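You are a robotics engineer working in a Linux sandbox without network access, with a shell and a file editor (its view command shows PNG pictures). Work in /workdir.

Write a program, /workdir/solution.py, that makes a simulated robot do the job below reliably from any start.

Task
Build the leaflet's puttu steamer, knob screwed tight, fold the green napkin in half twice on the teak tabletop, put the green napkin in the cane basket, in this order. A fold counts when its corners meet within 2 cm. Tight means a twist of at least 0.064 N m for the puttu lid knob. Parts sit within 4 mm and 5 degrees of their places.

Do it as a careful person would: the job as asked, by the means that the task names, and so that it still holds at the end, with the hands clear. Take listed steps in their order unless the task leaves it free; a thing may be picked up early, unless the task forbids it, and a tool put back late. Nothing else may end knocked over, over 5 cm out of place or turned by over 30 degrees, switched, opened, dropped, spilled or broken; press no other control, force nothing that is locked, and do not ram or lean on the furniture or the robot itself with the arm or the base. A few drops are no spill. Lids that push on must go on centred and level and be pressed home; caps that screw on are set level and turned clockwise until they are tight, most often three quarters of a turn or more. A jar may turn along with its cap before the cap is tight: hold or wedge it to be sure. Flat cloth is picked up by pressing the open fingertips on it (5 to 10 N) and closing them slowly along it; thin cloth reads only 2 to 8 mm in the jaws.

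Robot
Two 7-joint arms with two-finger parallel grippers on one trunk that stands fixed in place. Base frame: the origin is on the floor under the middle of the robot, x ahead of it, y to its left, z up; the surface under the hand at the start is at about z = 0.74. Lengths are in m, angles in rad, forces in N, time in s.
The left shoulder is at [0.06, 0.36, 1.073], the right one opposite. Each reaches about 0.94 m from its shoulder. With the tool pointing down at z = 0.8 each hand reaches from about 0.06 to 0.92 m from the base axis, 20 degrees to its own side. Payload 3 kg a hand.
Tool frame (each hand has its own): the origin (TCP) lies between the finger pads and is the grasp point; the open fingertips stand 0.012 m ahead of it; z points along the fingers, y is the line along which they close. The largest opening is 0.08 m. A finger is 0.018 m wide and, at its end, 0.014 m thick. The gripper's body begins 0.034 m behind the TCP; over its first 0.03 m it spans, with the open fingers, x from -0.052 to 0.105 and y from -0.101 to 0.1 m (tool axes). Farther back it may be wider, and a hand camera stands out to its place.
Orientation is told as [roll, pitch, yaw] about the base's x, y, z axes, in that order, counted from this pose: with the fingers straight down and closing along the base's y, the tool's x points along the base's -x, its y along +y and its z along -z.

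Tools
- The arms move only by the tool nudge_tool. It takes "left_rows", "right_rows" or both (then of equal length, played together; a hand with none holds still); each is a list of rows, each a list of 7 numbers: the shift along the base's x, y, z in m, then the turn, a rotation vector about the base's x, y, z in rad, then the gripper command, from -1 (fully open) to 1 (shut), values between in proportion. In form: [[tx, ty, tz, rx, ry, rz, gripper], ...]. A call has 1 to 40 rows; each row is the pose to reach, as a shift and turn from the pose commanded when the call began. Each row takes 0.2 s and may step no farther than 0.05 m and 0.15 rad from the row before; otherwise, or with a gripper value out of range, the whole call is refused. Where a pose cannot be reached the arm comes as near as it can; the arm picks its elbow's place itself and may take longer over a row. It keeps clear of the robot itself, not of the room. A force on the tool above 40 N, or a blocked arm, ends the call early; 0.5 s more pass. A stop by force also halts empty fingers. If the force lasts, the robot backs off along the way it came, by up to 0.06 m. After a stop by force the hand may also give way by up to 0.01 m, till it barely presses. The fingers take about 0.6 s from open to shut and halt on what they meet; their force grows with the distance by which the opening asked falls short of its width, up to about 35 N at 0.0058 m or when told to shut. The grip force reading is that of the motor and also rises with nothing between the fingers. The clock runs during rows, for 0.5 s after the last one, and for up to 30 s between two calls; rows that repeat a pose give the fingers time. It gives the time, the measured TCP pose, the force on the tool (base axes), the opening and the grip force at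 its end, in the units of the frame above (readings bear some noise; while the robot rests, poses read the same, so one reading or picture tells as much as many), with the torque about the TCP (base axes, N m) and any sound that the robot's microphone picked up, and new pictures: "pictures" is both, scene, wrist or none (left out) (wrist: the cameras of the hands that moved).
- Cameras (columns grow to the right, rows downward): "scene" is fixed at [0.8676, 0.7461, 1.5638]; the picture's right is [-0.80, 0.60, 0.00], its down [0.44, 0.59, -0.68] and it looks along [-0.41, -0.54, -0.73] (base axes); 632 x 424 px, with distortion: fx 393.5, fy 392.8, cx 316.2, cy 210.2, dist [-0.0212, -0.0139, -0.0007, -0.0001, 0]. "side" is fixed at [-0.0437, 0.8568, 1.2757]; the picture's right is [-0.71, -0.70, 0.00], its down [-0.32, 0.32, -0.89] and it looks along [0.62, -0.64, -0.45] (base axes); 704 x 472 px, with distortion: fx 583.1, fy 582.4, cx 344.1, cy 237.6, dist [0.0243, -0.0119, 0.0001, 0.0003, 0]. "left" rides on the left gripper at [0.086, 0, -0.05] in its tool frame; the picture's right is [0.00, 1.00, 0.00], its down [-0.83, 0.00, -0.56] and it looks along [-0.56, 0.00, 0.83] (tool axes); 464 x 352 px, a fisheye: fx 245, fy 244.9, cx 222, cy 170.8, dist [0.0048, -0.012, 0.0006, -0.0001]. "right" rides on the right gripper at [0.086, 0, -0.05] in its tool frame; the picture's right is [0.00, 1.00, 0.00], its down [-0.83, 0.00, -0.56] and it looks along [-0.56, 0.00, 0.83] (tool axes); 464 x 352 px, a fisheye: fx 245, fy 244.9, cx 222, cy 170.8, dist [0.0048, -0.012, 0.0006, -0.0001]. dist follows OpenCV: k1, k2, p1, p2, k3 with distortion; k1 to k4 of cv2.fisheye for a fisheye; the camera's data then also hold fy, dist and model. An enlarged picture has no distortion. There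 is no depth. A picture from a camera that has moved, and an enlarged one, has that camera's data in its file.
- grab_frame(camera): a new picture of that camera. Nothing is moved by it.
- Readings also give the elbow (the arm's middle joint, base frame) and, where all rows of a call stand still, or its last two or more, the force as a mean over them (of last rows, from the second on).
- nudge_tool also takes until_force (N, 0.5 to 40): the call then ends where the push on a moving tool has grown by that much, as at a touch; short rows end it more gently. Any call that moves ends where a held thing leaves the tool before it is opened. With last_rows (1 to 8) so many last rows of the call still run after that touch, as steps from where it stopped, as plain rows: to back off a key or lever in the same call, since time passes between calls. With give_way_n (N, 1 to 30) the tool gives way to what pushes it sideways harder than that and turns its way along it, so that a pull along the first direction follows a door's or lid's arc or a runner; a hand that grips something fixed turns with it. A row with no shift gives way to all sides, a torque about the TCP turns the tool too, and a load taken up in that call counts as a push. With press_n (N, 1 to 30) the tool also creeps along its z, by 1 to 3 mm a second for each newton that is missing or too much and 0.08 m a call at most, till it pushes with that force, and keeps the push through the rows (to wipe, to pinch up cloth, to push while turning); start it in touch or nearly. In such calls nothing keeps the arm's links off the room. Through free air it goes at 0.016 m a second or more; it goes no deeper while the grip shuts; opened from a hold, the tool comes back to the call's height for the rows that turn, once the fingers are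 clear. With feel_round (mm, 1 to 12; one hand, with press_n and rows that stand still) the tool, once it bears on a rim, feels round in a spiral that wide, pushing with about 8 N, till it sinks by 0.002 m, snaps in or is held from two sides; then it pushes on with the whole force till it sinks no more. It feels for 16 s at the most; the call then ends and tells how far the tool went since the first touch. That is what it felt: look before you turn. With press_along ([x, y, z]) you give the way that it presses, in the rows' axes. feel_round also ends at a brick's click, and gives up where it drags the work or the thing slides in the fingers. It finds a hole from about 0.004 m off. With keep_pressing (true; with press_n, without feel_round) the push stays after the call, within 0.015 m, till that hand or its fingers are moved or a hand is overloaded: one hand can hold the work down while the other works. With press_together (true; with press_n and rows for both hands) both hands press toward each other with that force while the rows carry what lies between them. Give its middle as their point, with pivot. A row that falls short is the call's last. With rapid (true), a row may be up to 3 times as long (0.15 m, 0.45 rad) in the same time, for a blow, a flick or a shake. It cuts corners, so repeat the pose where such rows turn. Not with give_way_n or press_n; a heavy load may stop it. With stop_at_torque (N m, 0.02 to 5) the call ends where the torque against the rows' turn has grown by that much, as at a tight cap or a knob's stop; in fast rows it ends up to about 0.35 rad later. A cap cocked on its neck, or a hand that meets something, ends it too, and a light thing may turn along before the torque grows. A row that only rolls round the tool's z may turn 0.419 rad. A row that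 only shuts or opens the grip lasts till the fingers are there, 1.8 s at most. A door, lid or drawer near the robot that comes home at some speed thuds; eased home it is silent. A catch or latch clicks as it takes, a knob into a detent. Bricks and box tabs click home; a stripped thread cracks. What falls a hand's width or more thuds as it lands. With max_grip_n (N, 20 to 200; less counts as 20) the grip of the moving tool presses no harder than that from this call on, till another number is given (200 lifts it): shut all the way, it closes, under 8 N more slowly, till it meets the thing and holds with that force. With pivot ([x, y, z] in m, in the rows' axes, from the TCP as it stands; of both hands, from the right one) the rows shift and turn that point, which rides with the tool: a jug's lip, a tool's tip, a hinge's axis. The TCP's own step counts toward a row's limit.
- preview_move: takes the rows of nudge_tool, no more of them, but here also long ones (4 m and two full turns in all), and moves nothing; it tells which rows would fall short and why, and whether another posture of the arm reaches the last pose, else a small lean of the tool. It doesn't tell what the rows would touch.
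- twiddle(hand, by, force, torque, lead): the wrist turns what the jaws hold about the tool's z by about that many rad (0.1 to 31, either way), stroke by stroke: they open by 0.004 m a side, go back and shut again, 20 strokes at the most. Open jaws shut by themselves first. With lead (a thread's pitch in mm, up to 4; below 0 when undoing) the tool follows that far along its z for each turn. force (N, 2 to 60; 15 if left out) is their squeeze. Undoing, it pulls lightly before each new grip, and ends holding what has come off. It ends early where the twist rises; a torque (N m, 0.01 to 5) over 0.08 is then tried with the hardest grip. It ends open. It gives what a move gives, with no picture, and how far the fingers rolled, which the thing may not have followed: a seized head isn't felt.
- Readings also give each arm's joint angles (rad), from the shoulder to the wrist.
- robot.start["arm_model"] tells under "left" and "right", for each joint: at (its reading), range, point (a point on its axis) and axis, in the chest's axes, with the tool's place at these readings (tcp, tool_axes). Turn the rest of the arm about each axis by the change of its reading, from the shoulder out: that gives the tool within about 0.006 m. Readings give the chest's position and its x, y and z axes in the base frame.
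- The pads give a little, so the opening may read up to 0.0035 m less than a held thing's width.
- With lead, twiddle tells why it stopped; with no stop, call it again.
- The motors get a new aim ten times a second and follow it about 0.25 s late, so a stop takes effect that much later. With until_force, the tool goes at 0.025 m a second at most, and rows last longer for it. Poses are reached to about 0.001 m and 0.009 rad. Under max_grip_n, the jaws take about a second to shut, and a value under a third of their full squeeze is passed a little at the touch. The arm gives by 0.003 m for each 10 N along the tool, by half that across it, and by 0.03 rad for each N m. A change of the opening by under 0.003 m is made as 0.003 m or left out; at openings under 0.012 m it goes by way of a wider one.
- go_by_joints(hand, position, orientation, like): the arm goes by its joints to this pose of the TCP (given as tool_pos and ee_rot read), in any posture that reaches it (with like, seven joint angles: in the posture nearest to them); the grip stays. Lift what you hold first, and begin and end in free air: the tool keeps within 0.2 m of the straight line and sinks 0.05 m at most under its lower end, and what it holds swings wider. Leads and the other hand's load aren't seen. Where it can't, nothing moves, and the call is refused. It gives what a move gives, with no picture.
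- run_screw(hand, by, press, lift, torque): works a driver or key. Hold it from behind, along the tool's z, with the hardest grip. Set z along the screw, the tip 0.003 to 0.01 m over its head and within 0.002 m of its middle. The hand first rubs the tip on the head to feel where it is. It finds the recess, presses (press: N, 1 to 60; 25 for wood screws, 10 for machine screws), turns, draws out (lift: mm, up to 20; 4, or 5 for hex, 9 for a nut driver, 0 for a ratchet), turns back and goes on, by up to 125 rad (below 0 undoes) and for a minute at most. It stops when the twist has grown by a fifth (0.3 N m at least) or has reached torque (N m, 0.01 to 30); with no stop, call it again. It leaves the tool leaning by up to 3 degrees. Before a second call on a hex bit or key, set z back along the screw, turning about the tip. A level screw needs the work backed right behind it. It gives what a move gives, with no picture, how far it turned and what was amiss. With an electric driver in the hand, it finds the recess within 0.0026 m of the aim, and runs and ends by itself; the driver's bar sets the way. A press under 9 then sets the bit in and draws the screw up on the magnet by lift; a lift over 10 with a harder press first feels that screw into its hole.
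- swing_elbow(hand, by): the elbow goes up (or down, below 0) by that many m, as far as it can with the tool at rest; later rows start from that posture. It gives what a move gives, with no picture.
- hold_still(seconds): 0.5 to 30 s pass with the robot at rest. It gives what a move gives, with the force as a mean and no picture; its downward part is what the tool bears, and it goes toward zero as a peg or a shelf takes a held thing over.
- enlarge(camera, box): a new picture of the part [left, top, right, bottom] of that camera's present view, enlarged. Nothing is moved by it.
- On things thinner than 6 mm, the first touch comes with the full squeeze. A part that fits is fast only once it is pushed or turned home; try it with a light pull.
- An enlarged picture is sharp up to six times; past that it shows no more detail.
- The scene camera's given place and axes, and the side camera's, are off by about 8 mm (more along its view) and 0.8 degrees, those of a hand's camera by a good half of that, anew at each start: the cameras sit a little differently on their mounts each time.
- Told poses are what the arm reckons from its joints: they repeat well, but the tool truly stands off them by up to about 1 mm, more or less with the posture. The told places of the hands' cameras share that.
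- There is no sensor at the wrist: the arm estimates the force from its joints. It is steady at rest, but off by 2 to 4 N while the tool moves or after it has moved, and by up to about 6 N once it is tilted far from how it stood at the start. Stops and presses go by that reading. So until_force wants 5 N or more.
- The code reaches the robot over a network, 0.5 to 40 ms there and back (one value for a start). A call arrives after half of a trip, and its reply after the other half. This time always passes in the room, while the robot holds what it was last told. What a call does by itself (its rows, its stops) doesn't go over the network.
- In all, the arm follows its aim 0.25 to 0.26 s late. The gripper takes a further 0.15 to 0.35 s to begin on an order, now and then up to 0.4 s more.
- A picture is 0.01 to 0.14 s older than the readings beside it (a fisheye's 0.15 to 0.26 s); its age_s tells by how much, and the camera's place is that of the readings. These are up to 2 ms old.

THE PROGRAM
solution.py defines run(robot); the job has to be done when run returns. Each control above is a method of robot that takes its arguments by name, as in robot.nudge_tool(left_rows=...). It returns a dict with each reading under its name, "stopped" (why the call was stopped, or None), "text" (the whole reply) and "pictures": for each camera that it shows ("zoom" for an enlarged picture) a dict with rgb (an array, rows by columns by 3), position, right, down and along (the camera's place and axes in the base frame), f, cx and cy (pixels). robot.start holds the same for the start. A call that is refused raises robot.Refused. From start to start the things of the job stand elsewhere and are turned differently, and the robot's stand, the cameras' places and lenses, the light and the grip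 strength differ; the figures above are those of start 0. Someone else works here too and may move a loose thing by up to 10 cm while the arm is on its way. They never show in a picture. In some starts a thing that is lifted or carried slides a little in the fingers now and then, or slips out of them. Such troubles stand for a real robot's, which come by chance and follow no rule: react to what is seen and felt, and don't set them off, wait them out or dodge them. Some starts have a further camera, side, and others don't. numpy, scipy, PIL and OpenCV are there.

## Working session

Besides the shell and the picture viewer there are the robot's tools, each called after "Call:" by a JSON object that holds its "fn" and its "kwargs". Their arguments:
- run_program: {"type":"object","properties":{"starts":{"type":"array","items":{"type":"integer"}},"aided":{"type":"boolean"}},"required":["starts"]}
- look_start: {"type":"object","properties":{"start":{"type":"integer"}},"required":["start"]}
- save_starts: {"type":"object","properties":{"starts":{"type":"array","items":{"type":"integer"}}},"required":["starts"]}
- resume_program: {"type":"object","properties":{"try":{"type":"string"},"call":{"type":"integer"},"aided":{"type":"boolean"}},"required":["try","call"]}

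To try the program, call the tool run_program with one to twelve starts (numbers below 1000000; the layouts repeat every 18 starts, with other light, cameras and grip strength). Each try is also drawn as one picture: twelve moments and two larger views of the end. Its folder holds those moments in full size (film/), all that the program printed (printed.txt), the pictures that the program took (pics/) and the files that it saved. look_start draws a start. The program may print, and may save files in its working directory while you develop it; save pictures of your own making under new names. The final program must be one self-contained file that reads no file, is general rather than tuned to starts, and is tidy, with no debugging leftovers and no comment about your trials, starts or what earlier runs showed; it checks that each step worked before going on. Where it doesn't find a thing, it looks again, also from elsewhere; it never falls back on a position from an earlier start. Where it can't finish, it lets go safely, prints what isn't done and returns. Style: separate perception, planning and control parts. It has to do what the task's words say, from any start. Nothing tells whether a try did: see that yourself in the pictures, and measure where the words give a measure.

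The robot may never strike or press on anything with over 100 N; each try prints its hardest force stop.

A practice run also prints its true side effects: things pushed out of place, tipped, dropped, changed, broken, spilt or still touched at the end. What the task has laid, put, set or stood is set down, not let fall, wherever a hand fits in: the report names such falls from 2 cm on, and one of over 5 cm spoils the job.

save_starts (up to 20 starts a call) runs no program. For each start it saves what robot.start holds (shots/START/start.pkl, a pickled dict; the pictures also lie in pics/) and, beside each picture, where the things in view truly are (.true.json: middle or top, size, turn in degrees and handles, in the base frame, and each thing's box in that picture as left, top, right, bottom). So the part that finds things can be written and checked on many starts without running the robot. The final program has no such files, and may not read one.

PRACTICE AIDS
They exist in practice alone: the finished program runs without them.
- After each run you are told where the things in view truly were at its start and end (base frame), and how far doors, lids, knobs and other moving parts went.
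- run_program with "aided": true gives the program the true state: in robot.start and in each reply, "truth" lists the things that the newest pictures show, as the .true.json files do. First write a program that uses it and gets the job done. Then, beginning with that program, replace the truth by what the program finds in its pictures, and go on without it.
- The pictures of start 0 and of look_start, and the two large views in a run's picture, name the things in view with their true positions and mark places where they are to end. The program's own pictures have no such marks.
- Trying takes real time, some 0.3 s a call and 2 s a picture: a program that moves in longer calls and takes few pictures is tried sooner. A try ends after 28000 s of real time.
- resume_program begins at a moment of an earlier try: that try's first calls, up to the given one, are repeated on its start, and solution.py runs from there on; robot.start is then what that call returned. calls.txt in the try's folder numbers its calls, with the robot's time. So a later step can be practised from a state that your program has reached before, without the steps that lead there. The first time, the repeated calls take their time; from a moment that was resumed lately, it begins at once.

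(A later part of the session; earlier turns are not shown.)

```bash
cd /workdir; cat src/42_clearance.py; cat dev/dbg.py; cat tmp/cl_short.py tmp/c_common.py tmp/k_common.py; cat dev/t_chain.py
```

```text
# ---------------------------------------------------------------------------
# Planning: room for the hand and the arm
# ---------------------------------------------------------------------------

ARM_BALLS = 8


def hand_boxes(opening):
    """The gripper as boxes (low corner, high corner) in the tool frame; the four of the fingers come first."""
    half = opening / 2
    boxes = []
    for side in (-1, 1):
        boxes.append([(-0.009, side * half, -0.008), (0.009, side * (half + 0.014), FINGERTIP)])
        boxes.append([(-0.011, side * half, -0.034), (0.011, side * (half + 0.027), -0.008)])
    boxes += [[(-0.03, -0.102, -0.11), (0.03, 0.102, -0.034)], [(-0.053, -0.04, -0.11), (0.107, 0.04, -0.034)],
              [(-0.06, -0.06, -0.25), (0.06, 0.06, -0.11)]]
    return np.sort(np.array(boxes), axis=1)


def hand_clearance(poses, boxes, points, most=0.03):
    """For each pose, the least distance from the boxes to the points."""
    room = np.full(len(poses), most)
    middles, halves = boxes.mean(axis=1).astype(np.float32), (np.diff(boxes, axis=1)[:, 0] / 2).astype(np.float32)
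    for i, pose in enumerate(poses):
        local = ((points - pose.p) @ pose.R).astype(np.float32)
        local = local[((local > boxes[:, 0].min(axis=0) - most) & (local < boxes[:, 1].max(axis=0) + most)).all(axis=1)]
        if len(local):
            outside = np.abs(local[:, None] - middles) - halves
            room[i] = min(most, (norm(np.maximum(outside, 0)) + np.minimum(outside.max(axis=2), 0)).min())
    return room


def arm_balls(arm, joints):
    """The arm from the elbow to the fingers as balls, the hand's last: centres for each row of joint angles, and radii."""
    p, R, points, axes = arm.forward(joints)
    elbow, wrist, side = points[:, 3], points[:, 4], axes[:, 5]
    balls = [(wrist + share * (elbow - wrist) + offset * side, radius) for share, offset, radius in (
        (1.0, 0.0, 0.075), (0.75, 0.0, 0.075), (0.5, 0.02, 0.062), (0.25, 0.05, 0.062), (0.0, 0.065, 0.062), (0.0, -0.025, 0.062))]
    balls += [(p + R @ vec(*place), radius) for *place, radius in (
        (0, 0, -0.24, 0.055), (0, 0, -0.18, 0.055), (0, 0.035, -0.125, 0.05), (0, -0.035, -0.125, 0.05),
        (0, 0, -0.07, 0.038), (0, 0.07, -0.07, 0.038), (0, -0.07, -0.07, 0.038), (0.086, 0, -0.055, 0.026),
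        (0, 0.03, -0.012, 0.022), (0, -0.03, -0.012, 0.022))]
    return np.stack([centre for centre, _ in balls], axis=1), np.array([radius for _, radius in balls])


def gap_between(first, second):
    """The least gap between two sets of balls, row by row."""
    (a, a_radii), (b, b_radii) = first, second
    return (norm(a[:, :, None] - b[:, None]) - a_radii[:, None] - b_radii).min(axis=(1, 2))


class Space:
    """Judges hand poses by their ease: 1 where there is room to spare, below 0 where the pose cannot be taken."""

    def __init__(self, arms, room, without=()):
        self.arms, self.room = arms, room
        self.points = room.obstacles(without)
        self.tree = cKDTree(self.points)

    def parked(self, hand):
        return Pose(vec(0.4, 0.55, 1.13) if hand == "left" else vec(0.38, self.room.ends[0] + 0.18, 1.05), pointing_down())

    def hand_room(self, poses, opening, most=0.03):
        boxes = hand_boxes(opening)
        corners = np.array([corner for box in boxes[4:] for corner in itertools.product(*box.T)])
        corners = np.array([pose @ corners for pose in poses])
        to_room = np.minimum(corners[..., 2] - self.room.floor(corners), self.room.to_walls(corners) - 0.02).min(axis=1)
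        return np.minimum(hand_clearance(poses, boxes, self.points, most), to_room)

    def arm_room(self, hand, joints):
        centres, radii = arm_balls(self.arms[hand], joints)
        to_things = np.minimum(self.tree.query(centres, distance_upper_bound=0.15)[0], centres[..., 2] - TABLE)
        return (np.minimum(self.room.to_walls(centres), to_things) - radii)[:, :ARM_BALLS].min(axis=1)

    def ease(self, hand, poses, opening, berth=0.012):
        """The ease of each pose, and the joint angles for it."""
        joints, margin = self.arms[hand].solve(poses)
        ease = np.minimum((margin - 0.02) / 0.15, self.arm_room(hand, joints) / 0.03).clip(None, 1)
        open_ones = np.flatnonzero(ease > 0)
        if len(open_ones):
            room = self.hand_room([poses[i] for i in open_ones], opening, berth + 0.002)
            ease[open_ones] = np.minimum(ease[open_ones], (room - 0.002) / berth)
        return ease, joints

    def mutual_ease(self, joints, least_gap=-0.002):
        """The ease that the two arms leave each other, for rows of joint angles {hand: rows}."""
        return ((gap_between(*(arm_balls(self.arms[hand], joints[hand]) for hand in HANDS)) - least_gap) / 0.03).clip(None, 1)

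    def lone_ease(self, hand, poses, opening, berth=0.012):
        """As ease, while the other hand is parked."""
        ease, joints = self.ease(hand, poses, opening, berth)
        idle = self.arms[other(hand)].solve([self.parked(other(hand))])[0]
        return np.minimum(ease, self.mutual_ease({hand: joints, other(hand): idle}, 0.012)), joints

    def path_ease(self, paths, opening):
        """The least ease along the paths {hand: poses}, which are to be followed without a change of posture."""
        solved = {hand: (self.ease if len(paths) == 2 else self.lone_ease)(hand, path, opening) for hand, path in paths.items()}
        joints = {hand: rows for hand, (_, rows) in solved.items()}
        if max(np.abs(np.diff(rows, axis=0)).max() for rows in joints.values()) > 1.5:
            return -1.0
        return min([ease.min() for ease, _ in solved.values()] + ([self.mutual_ease(joints).min()] if len(paths) == 2 else []))

    def relaxed(self, hand, pose, least_lean=0.0):
        """The pose leaned so that the wrist is within easy reach and before the shelf; the higher the hand, the more it may lean."""
        shoulder = self.arms[hand].shoulder
        outward = level(pose.p - shoulder)
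        wrist = shoulder + unit(outward) * np.clip(norm(outward), 0.36, 0.7 - 0.35 * max(0.0, pose.p[2] - 1.0))
        if pose.p[2] > SHELF_UNDERSIDE - 0.42:
            wrist[0] = min(wrist[0], self.room.front + SHELF_SETBACK - 0.14)
        lean = level(pose.p - wrist) / 0.22
        most = np.clip(4 * (pose.p[2] - TABLE - 0.04), least_lean, 0.8)
        return pose.nudged(np.r_[0, 0, 0, np.cross(unit(lean), UP) * min(norm(lean), most)])

    def lifted(self, hand, pose, height):
        """The pose raised to at least that height, and kept off the shoulder, where the arm could not fold enough."""
        rise = max(0.0, height - pose.p[2])
        outward = level(pose.p - 0.2 * pose.axis - self.arms[hand].shoulder)
        return pose.shifted(UP * rise + unit(outward) * np.clip(0.33 - norm(outward), 0, rise / 2))

    def is_short_way(self, hand, start, goal, joints):
        """Whether the hand can go straight to a near goal with room to spare, and the arm's posture has not strayed."""
        if norm(goal.p - start.p) > 0.2 or norm(turn_vector(goal.R @ start.R.T)) > 2.2:
            return False
        ease, angles = self.lone_ease(hand, [start.blend(goal, share) for share in np.linspace(0, 1, 12)], FULL_OPENING, 0.02)
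        return ease[1:-1].min() > 0.5 and np.abs(np.diff(np.r_[[joints], angles], axis=0)).max() < 0.4

    def route(self, hand, start, goal, opening):
        """The lowest poses over start and goal between which the arm can swing by its joints."""
        arm, routes = self.arms[hand], []
        for height in np.arange(0.88, 1.2, 0.06):
            ends = [self.lifted(hand, pose, height) for pose in (start, goal)]
            joints, margins = arm.solve(ends)
            between = np.linspace(*joints, 14)[1:-1]
            poses = [Pose(p, R) for p, R in zip(*arm.forward(between)[:2])]
            room = min(self.arm_room(hand, between).min(), self.hand_room(poses, opening, 0.05).min())
            routes.append((min(room, 0.04) - (margins[1] < 0) - 0.5 * (margins[0] < 0), ends))
            if routes[-1][0] >= 0.04:
                break
        return max(routes, key=lambda route: route[0])[1]


# ---------------------------------------------------------------------------
# Planning: where to look from
# ---------------------------------------------------------------------------

LOOKER = "left"
ALL_ROUND = np.arange(24) * np.pi / 12


def viewpoint(point, distance, yaw, elevation, above_axis=0.2):
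    """The tool pose from which the hand camera sees the point a little above its axis, clear of the fingers."""
    R = turn(UP * yaw) @ turn(vec(0, elevation - np.pi / 2 + CAMERA_SLANT - above_axis, 0)) @ FINGERS_DOWN
    sight = vec(-np.sin(CAMERA_SLANT - above_axis), 0, np.cos(CAMERA_SLANT - above_axis))
    return Pose(point - R @ (distance * sight + CAMERA_MOUNT), R)


def sight_angles(tool, points):
    """The angles (to the right, downward) at which the hand camera sees the points."""
    local = (tool.inverse() @ points - CAMERA_MOUNT) @ turn(vec(0, -CAMERA_SLANT, 0))
    off_axis = np.arctan2(norm(local[:, :2]), local[:, 2])
    return unit(local[:, 1::-1] * (1, -1)) * off_axis[:, None]


def share_in_sight(tool, points):
    right, down = sight_angles(tool, points).T
    return np.mean((np.abs(right) < 0.85) & (down > -0.67) & (down < 0.28))


def plan_look(space, joints, points, distances, elevations, yaws):
    """The easiest pose from which the looking hand sees the points; joints are its present angles."""
    middle = (points.min(axis=0) + points.max(axis=0)) / 2
    options = list(itertools.product(enumerate(distances), enumerate(elevations), yaws))
    poses = [viewpoint(middle, distance, yaw, elevation) for (_, distance), (_, elevation), yaw in options]
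    if not poses:
        raise StepFailed("there is no side left from which to look")
    ease, angles = space.lone_ease(LOOKER, poses, FULL_OPENING, 0.025)
    ranks = np.array([first + second for (first, _), (second, _), _ in options])
    shown = np.array([share_in_sight(pose, points) for pose in poses])
    score = np.where(ease > 0, np.minimum(ease, 0.7) + 3 * shown - 0.1 * ranks - 0.03 * np.abs(angles - joints).max(axis=1), -np.inf)
    if not np.isfinite(score.max()):
        raise StepFailed(f"there is no place from which to look at {np.round(middle, 2)}")
    return poses[np.argmax(score)]


import builtins, pickle, time, json, os, sys, traceback
_trace=open('trace.txt','w')
np.set_printoptions(precision=4,suppress=True,linewidth=170)
_log=open('log.txt','w'); T0=time.time()
def log(*a): builtins.print(*a,file=_log,flush=True)
TRUTH={}
_call=Rig.call
def _note(r):
    for t in r.get('truth') or []: TRUTH[t['name']+('T' if 'top' in t else '')]=t
def call(s,control,**k):
    r=_call(s,control,**k); _note(r); s.ncall=getattr(s,'ncall',0)+1
    odd=[l for l in r['text'].split('\n') if not l.startswith(('time','left_','right_','chest','left joints allow','right joints allow','taken','stops so far')) and 'cx and cy' not in l]
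    if odd: log('  #%d t=%s'%(s.ncall,s.readings['time']),control,' | '.join(odd)[:400])
    R=s.readings; hs=[h for h in HANDS if h+'_rows' in k or k.get('hand')==h] or ['left']
    builtins.print('#%d t=%s %s'%(s.ncall,R['time'],control),sys._getframe(1).f_code.co_name,'<'.join(f.name for f in traceback.extract_stack()[-7:-2][::-1]),{a:(len(b) if a.endswith('rows') else b) for a,b in k.items() if a not in('like','position','orientation','box')},*['%s p %s r %s w %s gf %s F %s'%(h[0],R[h+'_tool_pos'],R[h+'_ee_rot'],R[h+'_grip_width'],R[h+'_grasp_force'],R[h+'_wrist_force']) for h in hs],r['stopped'] or '',file=_trace,flush=True)
    return r
Rig.call=call
def state(g,h,tag=''):
    r=g.readings; log(tag,h,'#%d'%g.ncall,'t',r['time'],'real %.0f'%(time.time()-T0),'p',g.pose(h).p,'rot',r[h+'_ee_rot'],'F',g.force(h),'w',g.width(h),'gf',r[h+'_grasp_force'],'q',np.round(g.joints(h),2))
def keep(name,v):
    v=pickle.loads(pickle.dumps({k:(x.p,x.R) if isinstance(x,Pose) else x for k,x in vars(v).items() if k not in('raw_colours','hidden','mount')}|{'error':v.mount.error,'cast':v.mount.cast,'truth':dict(TRUTH)}))
    pickle.dump(v,open(name+'.vw','wb'))
def _project(c,P):
    A=np.array([c['right'],c['down'],c['along']]); q=(np.array(P)-c['position'])@A.T
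    return np.stack([c['cx']+c['f']*q[:,0]/q[:,2],c['cy']+c['f']*q[:,1]/q[:,2]],1)
_cams={}
def zoom_at(g,name,P,rad,cam='scene'):
    if cam not in _cams: _cams[cam]=g.robot.start['pictures'].get(cam) or g.call('grab_frame',camera=cam)['pictures'][cam]
    c=_cams[cam]; H,W=c['rgb'].shape[:2]; u=_project(c,np.array([P]))[0]; k=c['f']*rad/norm(np.array(P)-c['position'])
    try: p=g.call('enlarge',camera=cam,box=[int(x) for x in (max(0,u[0]-k),max(0,u[1]-k),min(W,u[0]+k),min(H,u[1]+k))])['pictures']['zoom']; cv2.imwrite(name+'.png',p['rgb'][:,:,::-1])
    except StepFailed: pass
def guarded(f):
    def run(robot):
        import traceback
        P=Pilot(robot); P.rig.ncall=0; _note(robot.start)
        try: f(P)
        except Exception: log(traceback.format_exc())
        log('end t %s real %.0f'%(P.rig.readings['time'],time.time()-T0))
    return run
NAMES={POT:'puttu pot',NOZZLE:'steam nozzle',CUP:'puttu cup',SIEVE:'sieve disc',LID:'puttu cup lid',KNOB:'puttu lid knob'}
def tpose(S):
    t=TRUTH[NAMES[S]]; R=turn(UP*np.radians(t['yaw'])); c=np.array(t['centre'])
    return Pose(c-R@[.0245 if S is CUP else 0,0,S.height/2],R)
def tlog(tag,*Ss):
    for S in Ss:
        t=TRUTH[NAMES[S]]; log(' ',tag,S.name,'foot',tpose(S).p,'yaw',t['yaw'],'tilt',t['tilt'])
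def cd(tag):
    if 'green napkin' not in TRUTH: return
    c=np.array(TRUTH['green napkin']['own_corners']); log(tag,'dist',{f'{i}{j}':round(1000*norm(c[i]-c[j])) for i,j in itertools.combinations(range(4),2)},c.tolist())
    return c
def draw_nap(N,view,truth=None,marks=()):
    P=N.plan; im=sample(view.rgb,view.project(P.grid))[:,:,::-1].copy(); I=lambda p:tuple(np.round(P.cells(np.array(p))).astype(int))
    for p,h in zip(N.outline,N.hem):
        cv2.circle(im,I(p),1,(255,80,0) if h>.3 else (0,0,0),-1)
    for t in N.tips:
        if t.likeness>.3: cv2.putText(im,'%.2f'%t.likeness,I(t.p-.025*t.inward-[0,.02,0]),0,.7,(0,255,255),2)

    if truth and 'green napkin' in truth:
      for i,c in enumerate(truth['green napkin']['own_corners']): cv2.circle(im,I(c),4,(0,0,255),-1); cv2.putText(im,'%d:%d'%(i,round(c[2]*1000-741)),I(np.array(c)+[.022,.004,0]),0,.6,(80,80,255),2)
    for m in marks: cv2.drawMarker(im,I(m),(255,255,0),0,22,2)
    cv2.putText(im,'%.2f'%N.share,(5,im.shape[0]-8),0,.8,(255,255,255),2)
    return im[::-1,::-1] if 0 else im
def restore(P,s):
    g=P.rig; R=P.room; D=SAVED[s]; TRUTH.update({k:v for k,v in D['truth'].items() if k not in TRUTH})
    P.mount.cast=np.array(D['cast']); P.mount.error=np.array(D['error'])
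    t=TRUTH['teak tabletopT']['top']; R.front=t[0]-.39; R.ends=(t[1]-.7775,t[1]+.7775)
    def fp(n,off): t=TRUTH[n]; return frame(at_height(t['centre'],TABLE),np.radians(t['yaw']+off))
    R.board=fp('yellow prep board',90); R.basket=fp('cane basket',90); R.leaflet=fp('puttu steamer leaflet',90)@frame(vec(-.0965,0,0),0)
    R.parts={S:tpose(S) for S in PARTS if NAMES[S] in TRUTH}; c=np.array(TRUTH['green napkin']['corners']+TRUTH['green napkin']['own_corners']); R.napkin=c*[1,1,0]+[0,0,TABLE]
def closeup(P,name,p,d=.2,el=.5,r=.06,yaws=ALL_ROUND):
    try: v=P.look(np.array([p]),r,(d,d+.04),(el,el+.15,el+.3),yaws); cv2.imwrite(name+'.png',v.rgb[:,:,::-1])
    except StepFailed as e: log('closeup',name,e)
def short_survey(P):
    R=P.room; o=P.overlook()
    V=P.look_round(R.board @ (BOARD.corners * (1.15, 1.5, 1)), 0.02, (0.42, 0.38, 0.46), (1.2, 1.35, 1.05), 3)
    board=fit({BOARD:R.board},[o]+V,(.012,.008,.005,.003,.002,.0015),mount=P.mount)[BOARD]
    vars(R).update(vars(find_room(o)), board=board, napkin=rough_napkin(o)); R.parts={S:tpose(S) for S in PARTS}
    log('mount',P.mount.error*1000,'front',R.front)
def move_pot(P):
    g=P.rig; R=P.room; L='left'; site=building_site(P.space()); S=P.space([POT]); pot=R.parts[POT]
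    ys=ALL_ROUND; a=[Pose(pot.p+UP*.091,pointing_down(y)) for y in ys]; b=[Pose(site+UP*.091,pointing_down(y)) for y in ys]
    ea,eb=S.ease(L,a,.05)[0],S.ease(L,b,.05)[0]; i=np.argmax(np.minimum(ea,eb))
    g.jaws([L],.01); P.travel(L,a[i].raised(.06)); g.move(L,a[i],speed=.08); g.jaws([L],.03,.04,.05,.08)
    g.move(L,a[i].raised(.15)); g.move(L,b[i].raised(.15)); g.move(L,b[i].raised(.015)); g.follow({L:[b[i].raised(-.015)]},until_force=6)
    g.jaws([L],.015); g.move(L,b[i].raised(.12)); g.jaws([L],.08)
    R.parts[POT]=Pose(site,np.eye(3))
def print(*a): log('PRINT',*a); builtins.print(*a)
KEEP=[False]
def seed(P): return int(os.getcwd().split('start')[-1])
SH={'n':0}
def dists():
    c=np.array(TRUTH['green napkin']['own_corners']); return c,sorted(round(1000*norm(c[i]-c[j])) for i,j in itertools.combinations(range(4),2))
_look=Folder.look
def look(F):
    KEEP[0]=False; N=_look(F); SH['n']+=1; name=SH['name']='n%02d'%SH['n']; SH['N']=N; SH['view']=F.view; keep(name,F.view); extra=''
    c,d=dists() if 'green napkin' in TRUTH else (None,None)
    if N.is_folded(0) and c is not None:
        S=Sheet(N); ideal=S.place(SQUARE*HALF); k=[int(np.argmin(norm(c-p))) for p in ideal]
        extra='sheet '+' '.join('%d:s%.0f/d%.0f/z%.0f'%(k[i],1000*s,1000*norm(level(c[k[i]]-ideal[i])),1000*(c[k[i],2]-F.room.floor(c[k[i]]))-1) for i,s in sorted(enumerate(S.shortfall(SQUARE*HALF)),key=lambda e:k[e[0]]))
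    cv2.imwrite(name+'.png',draw_nap(N,F.view,TRUTH))
    if N.is_folded(F.folds): zoom_at(F.rig,name+'_s',N.middle,.24 if F.folds<2 else .14)
    log('LOOK',name,'share %.2f'%N.share,'folds',F.folds,int(N.is_folded(F.folds)),'d',d,'rect',np.round(bounding_rectangle(N.outline)[1],3),extra,'#%d'%F.rig.ncall,'t',F.rig.readings['time'],'real %.0f'%(time.time()-T0)); return N
Folder.look=look
_co=Folder.carry_out
def carry_out(F,C):
    name=SH['name']; H=C.hang; im=draw_nap(SH['N'],SH['view'],TRUTH,list(H.points)); D=lambda q:np.degrees(heading(q.R[:,0]))
    kind='plough' if C.lay.plough else 'stow' if H.pinned else 'fold' if H.length<.2 else 'one' if not H.span else 'thru' if H.slack>.041 else 'hem'
    log(' PLAN',kind,'span %.3f'%H.span,'pick %.0f'%D(H.edge),'end',C.lay.end.p[:2]-[F.room.front,0],'ang %.0f sweep %.0f run %.2f'%(D(C.lay.end),np.degrees(C.sweep),C.lay.run),C.sides)
    cv2.putText(im,'%s %.0f>%.0f'%(kind,D(H.edge),D(C.lay.end)),(90,im.shape[0]-8),0,.8,(255,255,255),2); cv2.imwrite(name+'.png',im)
    _co(F,C)
Folder.carry_out=carry_out
_taut=Folder.draw_taut
def taut(s,c):
    r=_taut(s,c); log('  taut %.3f -> %.3f'%(c.hang.span,r)); return r
Folder.draw_taut=taut
_pinch=Folder.pinch
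def pinch(s,c):
    try: _pinch(s,c)
    finally: log('  pinch',[s.rig.width(h) for h in c.sides],'z',[round(1000*float(s.rig.pose(h).p[2]-c.picks[h].p[2]),1) for h in c.sides],'#%d'%s.rig.ncall)
Folder.pinch=pinch
def corners(): return np.array(TRUTH['green napkin']['own_corners'])
def snap(g):
    g.call('grab_frame',camera='scene'); return corners()
mm=lambda x:np.round(1000*np.asarray(x)).astype(int).tolist()
def wrist(g,name,hands=HANDS,box=(110,90,340,350)):
    for h in hands: cv2.imwrite(name+h[0]+'.png',g.call('enlarge',camera=h,box=list(box))['pictures']['zoom']['rgb'][:,:,::-1])
def spread(c): return sorted(mm([norm(c[i]-c[j]) for i,j in itertools.combinations(range(4),2)]))
# ideal planning chain per layout
exec(open('/workdir/dev/t_lays.py').read().split("if __name__")[0])
def rooms():
    out={}
    for f in sorted(glob.glob('/workdir/runs/04[2-9]_start*/')+glob.glob('/workdir/runs/03[9]_start*/')):
        k=int(f.split('start')[1][:-1])%18
        for g in sorted(glob.glob(f+'*.vw'))[::-1]:
            if k in out: break
            T=pickle.load(open(g,'rb'))['truth']
            if all(n in T for n in('teak tabletopT','yellow prep board','cane basket','puttu steamer leaflet','puttu pot')): out[k]=T
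    return out
if not os.path.exists('/workdir/tmp/rooms.pkl'): pickle.dump(rooms(),open('/workdir/tmp/rooms.pkl','wb'))
RO=pickle.load(open('/workdir/tmp/rooms.pkl','rb'))
class ISheet:
    def __init__(s,f,faults=(0,0,0,0)): s.frame=f; s.faults=np.array(faults,bool)
    def place(s,c): return s.frame@np.insert(np.array(c,float),2,0,axis=-1)
    def shortfall(s,c): return np.zeros(len(c))+.003
class INap:
    def __init__(s,end,l,w):
        t=np.linspace(0,1,40,endpoint=False)[:,None]; c=np.array([(.02,-w/2,0),(.02,w/2,0),(.02-l,w/2,0),(.02-l,-w/2,0)])
        s.outline=end@np.concatenate([c[i]+t*(c[(i+1)%4]-c[i]) for i in range(4)])
    def middle_between(s,a,b): return (a+b)/2
D=lambda q:np.degrees(heading(q.R[:,0]))
def show(tag,C,R):
    if C is None: return tag+' NONE'
    return '%s %.0f>%.0f(%.2f,%.2f)%s m%.1f e%.1f'%(tag,D(C.hang.edge),D(C.lay.end),C.lay.end.p[0]-R.front,C.lay.end.p[1],'P'*C.lay.plough,C.lay.merit,pick_eases(C.space,[C.hang],C.sides)[0])
def after_hem(C): return ISheet(C.lay.end@frame(vec(.013-HALF,0,0),0),(1,1,0,0))
def one(k):
    T=RO[k]; R=room_of(T); arms=Rig(FakeRobot(0)).arms; R.parts={}; site=building_site(Space(arms,R)) if 0 else None
    R.parts={POT:Pose(at_height(R.board.p+vec(.0,.25,0),TABLE),np.eye(3))}; S=Space(arms,R)
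    lane=(R.basket.p[1]+R.board.p[1])/2; out=['%2d X0 %.3f lane %.2f w %.2f:'%(k,R.front,lane,R.board.p[1]-R.basket.p[1]-.255)]
    h=hang_between(vec(R.front+.12,lane-.125,0),vec(R.front+.12,lane+.125,0),HEM_HANG_LENGTH,NAPKIN_SIDE)
    C=plan_relaying(S,[h]); out.append(show('hem',C,R))
    for n in range(3):
        if C is None: break
        sh=after_hem(C); F=plan_first_fold(S,sh); line=['\n     '+show('f1',F,R)]
        if F:
            F2=plan_second_fold(S,INap(F.lay.end,HALF,NAPKIN_SIDE)); line.append(show('f2',F2,R))
            if F2: line.append(show('st',plan_stowing(S,INap(F2.lay.end,HALF+.003,HALF),F2.lay.end),R))
        C=plan_smoothing(S,sh,[replace(C.hang,edge=C.lay.end)]); line.append('|| '+show('hem',C,R)); out+=line
    return ' '.join(out)
if __name__=='__main__':
    import multiprocessing as mp
    ks=[int(a) for a in sys.argv[1:]] or sorted(RO)
    for r in mp.Pool(2).imap(one,ks): print(r,flush=True)
```

```bash
cd /workdir; ls -t tmp/*.py | head -20; ls -t runs | head -20
```

```text
tmp/e_k3.py
tmp/e_k2.py
tmp/k_common.py
tmp/saved.py
tmp/crop.py
tmp/dry.py
tmp/e_c2.py
tmp/cl_short.py
tmp/q.py
tmp/c_common.py
tmp/e_f1.py
tmp/d.py
tmp/sheet.py
tmp/dbgk.py
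tmp/24_new2.py
tmp/24_new.py
tmp/e_b1.py
tmp/e_t1.py
tmp/a_common.py
tmp/e4.py
052_start145
051_start145
050_start145
049_start145
048_start145
047_start145
046_start148
046_start156
046_start153
046_start152
046_start146
046_start161
046_start157
046_start147
046_start154
046_start145
046_start144
046_start160
045_start138
045_start143
```

```bash
cd /workdir; cat tmp/e_k3.py; cat tmp/e_k2.py | head -90; cat runs/052_start145/log.txt | cut -c1-260 | head -70
```

```text
RUN=int(os.getcwd().split('/')[-1][:3])
#      outer edge, inner edge, tilt, press, pinned
VAR={48:(-.012,.034,.03,8,1),49:(.009,.045,0,8,1),50:(.009,.059,0,8,0),51:(.009,.045,0,16,1),52:(-.012,.034,.015,16,1)}
@guarded
def run(P):
    restore(P,145); g=P.rig; R=P.room; F=Folder(P); h='left'
    out,inn,tilt,press,pinned=VAR[RUN]; log(VAR[RUN]); OPEN=inn-out
    c=snap(g); u=unit(level(c[[0,3]].mean(0)-c[[1,2]].mean(0)))
    for name,pair,way in (('n',[2,1],1),('f',[3,0],-1)):
        c=snap(g); E=frame(at_height(c[pair].mean(0),TABLE),heading(u*way)); q=E.inverse()@c[pair]; E=E@frame(vec(q[:,0].max()*(out>0)+q[:,0].min()*(out<0),0,0),0); a=E.R[:,0]
        def st(tag):
            q=(E.inverse()@snap(g))[pair]; log(name,tag,'x',mm(q[:,0]),'y',mm(q[:,1]),'z',mm(q[:,2]),'| z %.1f w %.1f F %s T %.2f'%(1000*(g.pose(h).p[2]-TABLE),1000*g.width(h),np.round(g.force(h),1),np.array(g.readings[h+'_wrist_torque'])@E.R[:,1]))
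        p=pinching(R,E@frame(vec((out+inn)/2,-way*.022,0),0),way,0.).nudged(np.r_[0,0,0,-tilt*E.R[:,1]])
        g.opening[h]=OPEN
        if way>0: P.travel(h,p.raised(.04))
        else: g.move(h,g.pose(h).raised(.04),p.raised(.05),speed=.24)
        g.glide({h:[p.raised(.003)]},speed=.12); st('over'); g.jaws([h],*[OPEN]*(6+2*(press>10)),press_n=press); st('down')
        o=np.linspace(OPEN,.014,5)[1:]
        F.work_jaws([h],o[:3],-a*pinned,press_n=press); st('%d'%(1000*o[2])); wrist(g,name+'a',[h])
        F.work_jaws([h],[.014,0,0],-a*pinned,press_n=press); st('shut')
        g.follow({h:[g.pose(h).raised(.04)]},speed=.1,rest=1,go_on=True); st('up'); wrist(g,name+'b',[h])
        if way>0: g.follow({h:[g.pose(h).raised(-.035)]},speed=.1); g.jaws([h],.02,.04)
L=.034; OPEN=.05; SPAN=.13; EDGE=.018
@guarded
def run(P):
    restore(P,145); g=P.rig; R=P.room; F=Folder(P); N=F.look()
    mid,sides=bounding_rectangle(N.outline); c=snap(g)
    u=mid.R[:,0]*np.sign(mid.R[0,0]); E=frame(mid.p-u*sides[0]/2,heading(u)); side=np.sign((E.inverse()@c)[:,1].mean())
    order=np.argsort((E.inverse()@c)[:,0]); log('rect',sides,'order',order,'open side',side)
    def st(tag,pic=None):
        q=(E.inverse()@snap(g))[order]; log(tag,'x',mm(q[:,0]),'y',mm(q[:,1]),'z',mm(q[:,2]),*['| %s at %s w %.1f F %s'%(h[0],mm(E.inverse()@g.pose(h).p),1000*g.width(h),np.round(g.force(h),1)) for h in HANDS],'#%d'%g.ncall)
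        if pic: wrist(g,pic)
        return q
    st('start')
    def hands(s,h,opening=0.): return {k:pinching(R,E@frame(vec(s,0,h),0),sd,SPAN) for k,sd in (('left',1),('right',-1))}
    def path(pts): return {k:[hands(s,h)[k] for s,h in pts] for k in HANDS}
    picks=hands(L-OPEN/2,0); F.approach(picks,OPEN)
    g.glide({h:[p.raised(.004)] for h,p in picks.items()},speed=.12); g.jaws(HANDS,*[OPEN]*4,press_n=7); st('down','a')
    F.work_jaws(HANDS,[.043,.036,.029,.022],-u,press_n=7); st('22','b')
    F.work_jaws(HANDS,[.014,0,0],-u,press_n=7); st('shut')
    g.follow(path([(L,.02),(L-.09,.03)]),speed=.08,rest=2,go_on=True); q=st('drawn','c')
    far=q[2:,0].mean(); r=.18-L; m=far-.18
    arc=[(m-r*np.cos(a)*k,max(.006,r*np.sin(a)*k)) for a in np.linspace(0,np.pi,13)[2:] for k in [1-.1*np.sin(a)]]
    g.follow(path(arc[:5]),speed=.1,rest=1,go_on=True); st('top'); zoom_at(g,'s1',E@vec(m,0,.05),.25)
    g.follow(path(arc[5:-2]),speed=.1,rest=1,go_on=True); q=st('late','d'); zoom_at(g,'s2',E@vec(m,0,.05),.25)
    far=q[2:,0].mean(); log('far',mm(far))
    g.follow(path([(far-L-.004,.02),(far-L,.005)]),speed=.06,rest=1,go_on=True); st('placed','e')
    F.work_jaws(HANDS,[.014,.025,.036,.05,.05],u); st('open','f')
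    g.follow({h:[g.pose(h).shifted(u*.04)] for h in HANDS},speed=.04,rest=1); st('swept','g')
    g.follow({h:[g.pose(h).raised(.05)] for h in HANDS},speed=.1); g.opening.update({h:FULL_OPENING for h in HANDS})
    g.follow({h:[g.pose(h).shifted(.04*level(g.pose(h).R[:,0])+UP*.08)] for h in HANDS}); st('off'); log('spread',spread(corners()))
    R.napkin=N.outline[::10]-u*.05; N=F.look(); cv2.imwrite('n.png',draw_nap(N,F.view,TRUTH)); zoom_at(g,'s3',N.middle,.14); log('rect',bounding_rectangle(N.outline)[1])
(-0.012, 0.034, 0.015, 16, 1)
n over x [0, 5] y [-3, 3] z [1, 4] | z 16.3 w 46.0 F [ 1.5  0.5 -0.2] T 0.07
  #7 t=189.8 nudge_tool stopped in row 6 (left hand): the force on the tool passed its limit at 40 N (the readings are from after the stop); the commanded pose is now the measured one
n down x [0, 5] y [-2, 3] z [1, 1] | z 13.9 w 46.0 F [0.5 1.1 1.4] T -0.14
  #9 t=190.4 nudge_tool stopped in row 1 (left hand): the force on the tool passed its limit at 40 N (the readings are from after the stop); the commanded pose is now the measured one
n 22 x [-4, 1] y [-3, 3] z [1, 1] | z 13.5 w 38.0 F [1.  0.5 2.7] T -0.19
n shut x [23, 22] y [-4, 1] z [0, 4] | z 13.5 w 3.5 F [-5.1  0.2 21. ] T -0.06
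n up x [23, 22] y [-3, 2] z [36, 40] | z 49.5 w 3.5 F [ 1.3 -0.2 -0.7] T -0.05
f over x [0, 0] y [4, -4] z [3, 6] | z 16.4 w 45.5 F [0.7 0.7 0. ] T 0.03
f down x [0, 0] y [4, -4] z [3, 7] | z 13.2 w 46.2 F [-2.5  0.4 16.2] T -0.55
f 22 x [9, 29] y [9, 16] z [13, 15] | z 13.5 w 22.0 F [ 4.5  1.5 13.4] T 0.09
f shut x [28, 31] y [11, 17] z [17, 25] | z 13.5 w 5.0 F [ 5.3  0.1 14.3] T -0.15
f up x [34, 35] y [8, 16] z [47, 57] | z 44.0 w 2.2 F [ 1.6  0.3 -0.4] T 0.04
end t 204.0 real 102
```

```bash
cd /workdir; cat runs/048_start145/log.txt | cut -c1-200; echo; cat runs/047_start145/log.txt | cut -c1-260; cat dev/t_lays.py | head -40; cat tmp/dry.py | head -80
```

```text
(-0.012, 0.034, 0.03, 8, 1)
n over x [0, 5] y [-3, 3] z [1, 4] | z 16.9 w 46.0 F [ 0.9  0.7 -0.3] T -0.01
n down x [0, 5] y [-3, 3] z [1, 3] | z 13.0 w 46.0 F [-0.1  0.3  8.1] T 0.03
  #9 t=190.8 nudge_tool stopped in row 3 (left hand): the force on the tool passed its limit at 40 N (the readings are from after the stop); the commanded pose is now the measured one
n 22 x [-5, 5] y [-3, -4] z [0, 18] | z 14.1 w 20.0 F [ 1.5 -0.4  2. ] T 0.02
n shut x [4, 21] y [-2, -1] z [0, 4] | z 13.7 w 2.0 F [-0.8  0.8 10.6] T 0.24
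n up x [-3, 21] y [-3, 0] z [1, 42] | z 52.0 w 2.0 F [ 1.4  0.4 -0.6] T 0.06
f over x [0, 1] y [4, -4] z [3, 6] | z 16.7 w 46.0 F [ 2.3 -0.6 -1.1] T -0.08
f down x [-1, 0] y [4, -4] z [3, 7] | z 13.3 w 46.0 F [ 0.5 -0.1  7.2] T -0.11
f 22 x [12, 11] y [10, -3] z [14, 21] | z 13.4 w 20.0 F [3.6 0.1 6.2] T -0.07
f shut x [28, 28] y [9, -1] z [15, 27] | z 13.5 w 8.3 F [2.8 1.4 8.4] T -0.01
f up x [7, 35] y [3, -4] z [18, 58] | z 48.5 w 8.3 F [ 1.2  1.  -1.4] T -0.02
end t 203.8 real 78

rect [0.3627 0.1705] order [2 1 3 0] open side 1.0
start x [0, 5, 355, 355] y [76, 82, 71, 79] z [-1, 2, 1, 4] | l at [158, -22, 442] w 80.0 F [ 0.9 -0.8  0. ] | r at [-15, -602, 308] w 79.8 F [-0.2  0.8 -0.6] #6
down x [0, 5, 355, 355] y [76, 83, 71, 79] z [-1, -1, 1, 4] | l at [9, 63, 13] w 50.0 F [0.9 0.8 1.9] | r at [10, -62, 13] w 49.5 F [-0.7  0.6  5.7] #12
22 x [-1, 15, 352, 352] y [77, 82, 72, 80] z [-2, -1, 1, 4] | l at [23, 63, 13] w 21.5 F [-0.2  0.   4.5] | r at [24, -61, 13] w 22.0 F [-3.2  1.5  8.9] #16
shut x [5, 35, 352, 352] y [74, 82, 72, 80] z [-1, -1, 1, 4] | l at [35, 63, 13] w 2.2 F [0.3 0.7 5.9] | r at [35, -61, 13] w 3.5 F [-1.7  0.1  7.7] #20
drawn x [-86, -57, 263, 262] y [62, 83, 71, 79] z [-20, 28, 1, 4] | l at [-57, 65, 42] w 2.2 F [ 1.4 -1.8 -0.6] | r at [-57, -66, 41] w 3.5 F [ 0.9  4.3 -1.8] #22
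top x [45, 83, 263, 262] y [-63, 84, 71, 79] z [32, 132, 1, 4] | l at [83, 65, 146] w 2.2 F [ 1.1 -0.6  0.6] | r at [83, -65, 145] w 3.5 F [ 0.3  2.4 -1.1] #26
late x [122, 202, 263, 262] y [-49, 83, 71, 79] z [5, 70, 1, 4] | l at [202, 65, 84] w 2.2 F [ 0.3 -1.6  0.2] | r at [203, -65, 84] w 3.5 F [-0.7  2.5 -1.2] #30
far 263
placed x [120, 229, 258, 258] y [-41, 83, 71, 78] z [3, 5, 1, 4] | l at [229, 65, 19] w 2.2 F [0.1 0.7 0.3] | r at [228, -65, 20] w 3.7 F [0.5 1.8 0.3] #35
open x [121, 249, 260, 260] y [-35, 82, 70, 78] z [2, 16, 0, 4] | l at [254, 65, 19] w 50.0 F [0.8 0.7 0.4] | r at [253, -65, 20] w 49.8 F [-0.1  1.2 -1.9] #39
swept x [142, 265, 261, 261] y [-49, 83, 71, 79] z [2, 4, -1, 2] | l at [293, 65, 19] w 50.0 F [ 0.1  0.2 -1.5] | r at [293, -65, 20] w 49.8 F [-0.1  1.3 -1.5] #43
off x [142, 258, 261, 261] y [-49, 83, 71, 79] z [2, 13, 0, 3] | l at [294, 105, 149] w 80.0 F [ 1.3  0.5 -0.5] | r at [293, -104, 150] w 79.8 F [ 0.3  1.  -2.2] #48
spread [9, 11, 18, 169, 175, 176]
rect [0.1815 0.1732]
end t 219.8 real 596
exec(open('/workdir/dev/lib.py').read())
def room_of(T):
    R=Room(); t=T['teak tabletopT']['top']; R.front=t[0]-.39; R.ends=(t[1]-.7775,t[1]+.7775)
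    fp=lambda n,off: frame(at_height(T[n]['centre'],TABLE),np.radians(T[n]['yaw']+off))
    R.board=fp('yellow prep board',90); R.basket=fp('cane basket',90); R.leaflet=fp('puttu steamer leaflet',90)@frame(vec(-.0965,0,0),0)
    R.parts={POT:Pose(np.array(T['puttu pot']['centre'])-UP*.049,np.eye(3))}; return R
def nap(v,R):
    c=np.array(v.truth['green napkin']['corners']+v.truth['green napkin']['own_corners'])
    return Napkin(Plan(v,c.min(0)-.09,c.max(0)+.09,TABLE+.002),R.front)
src=open('/workdir/dev/dbg.py').read(); exec(src[src.index('def draw_nap'):src.index('def restore')])
if __name__=='__main__':
  os.makedirs('/workdir/tmp/pl',exist_ok=True); os.system('rm -f /workdir/tmp/pl/*')
  for n,f in enumerate(sys.argv[1:]):
    v=vload(f); R=room_of(v.truth); N=nap(v,R); S=Space(Rig(FakeRobot(0)).arms,R); t=time.time(); D=lambda q:np.degrees(heading(q.R[:,0]))
    try:
        if N.is_folded(2): C=plan_stowing(S,N,bounding_rectangle(N.outline)[0])
        elif N.is_folded(1): C=plan_second_fold(S,N)
        elif N.is_folded(0):
            sh=Sheet(N); C=(plan_smoothing(S,sh,[]) or plan_spreading(S,N,[])) if sh.faults.any() else plan_first_fold(S,sh)
            print('   faults',sh.faults*1)
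        else: C=plan_spreading(S,N,[])
        if C is None: print(f,"NONE"); continue
        H=C.hang; kind='plough' if C.lay.plough else 'stow' if H.pinned else 'fold' if H.length<.2 else 'one' if not H.span else 'thru' if H.slack>.041 else 'hem'
        print(f[9:],'%.2f'%N.share,kind,'span %.3f widest %.3f'%(H.span,C.widest_span()),'pick %.0f'%D(H.edge),C.lay.end.p[:2]-[R.front,0],'%.0f merit %.1f'%(D(C.lay.end),C.lay.merit),'%.1fs'%(time.time()-t),flush=True)
        im=draw_nap(N,v,v.truth,list(H.points)); cv2.putText(im,'%s %.0f>%.0f'%(kind,D(H.edge),D(C.lay.end)),(90,im.shape[0]-8),0,.8,(255,255,255),2); cv2.imwrite('/workdir/tmp/pl/%02d.png'%n,im)
    except StepFailed as e: print(f,e)
import os; os.makedirs('/workdir/tmp/dry',exist_ok=True); os.chdir('/workdir/tmp/dry')
exec(open('/workdir/solution.py').read()); exec(open('/workdir/dev/fake.py').read())
src=open('/workdir/dev/lib.py').read(); exec(src[src.index('def vload'):])
src=open('/workdir/dev/t_lays.py').read(); exec(src[src.index('def room_of'):src.index('src=open')])
files=iter(['045_start134/n04','045_start134/n05','045_start126/n04','045_start134/n06','045_start134/n07','045_start134/n08','045_start134/n09']); _=(['034_start3/n01a','034_start3/n05a','034_start3/n06a','034_start3/n06a','034_start0/n07a','034_start0/n08b','034_start0/n09c','034_start13/n07d'])
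P=Pilot(Fake(9)); P.rig.ncall=0
def see(F,points):
    F.view=v=vload('/workdir/runs/%s.vw'%next(files)); TRUTH.update(v.truth); vars(P.room).update(vars(room_of(TRUTH))); N=nap(v,P.room); P.room.napkin=N.outline[::10]
    P.look(P.room.napkin,.07,(.52,.46),(1.5,1.35,1.2)); return N
Folder.see=see; P.room.napkin=np.ones((3,3)); find_basket=lambda v:P.room.basket
F=Folder(P); SH.update(F=F,var='A',splay=0.)
for i in range(7): print(F.advance())
```

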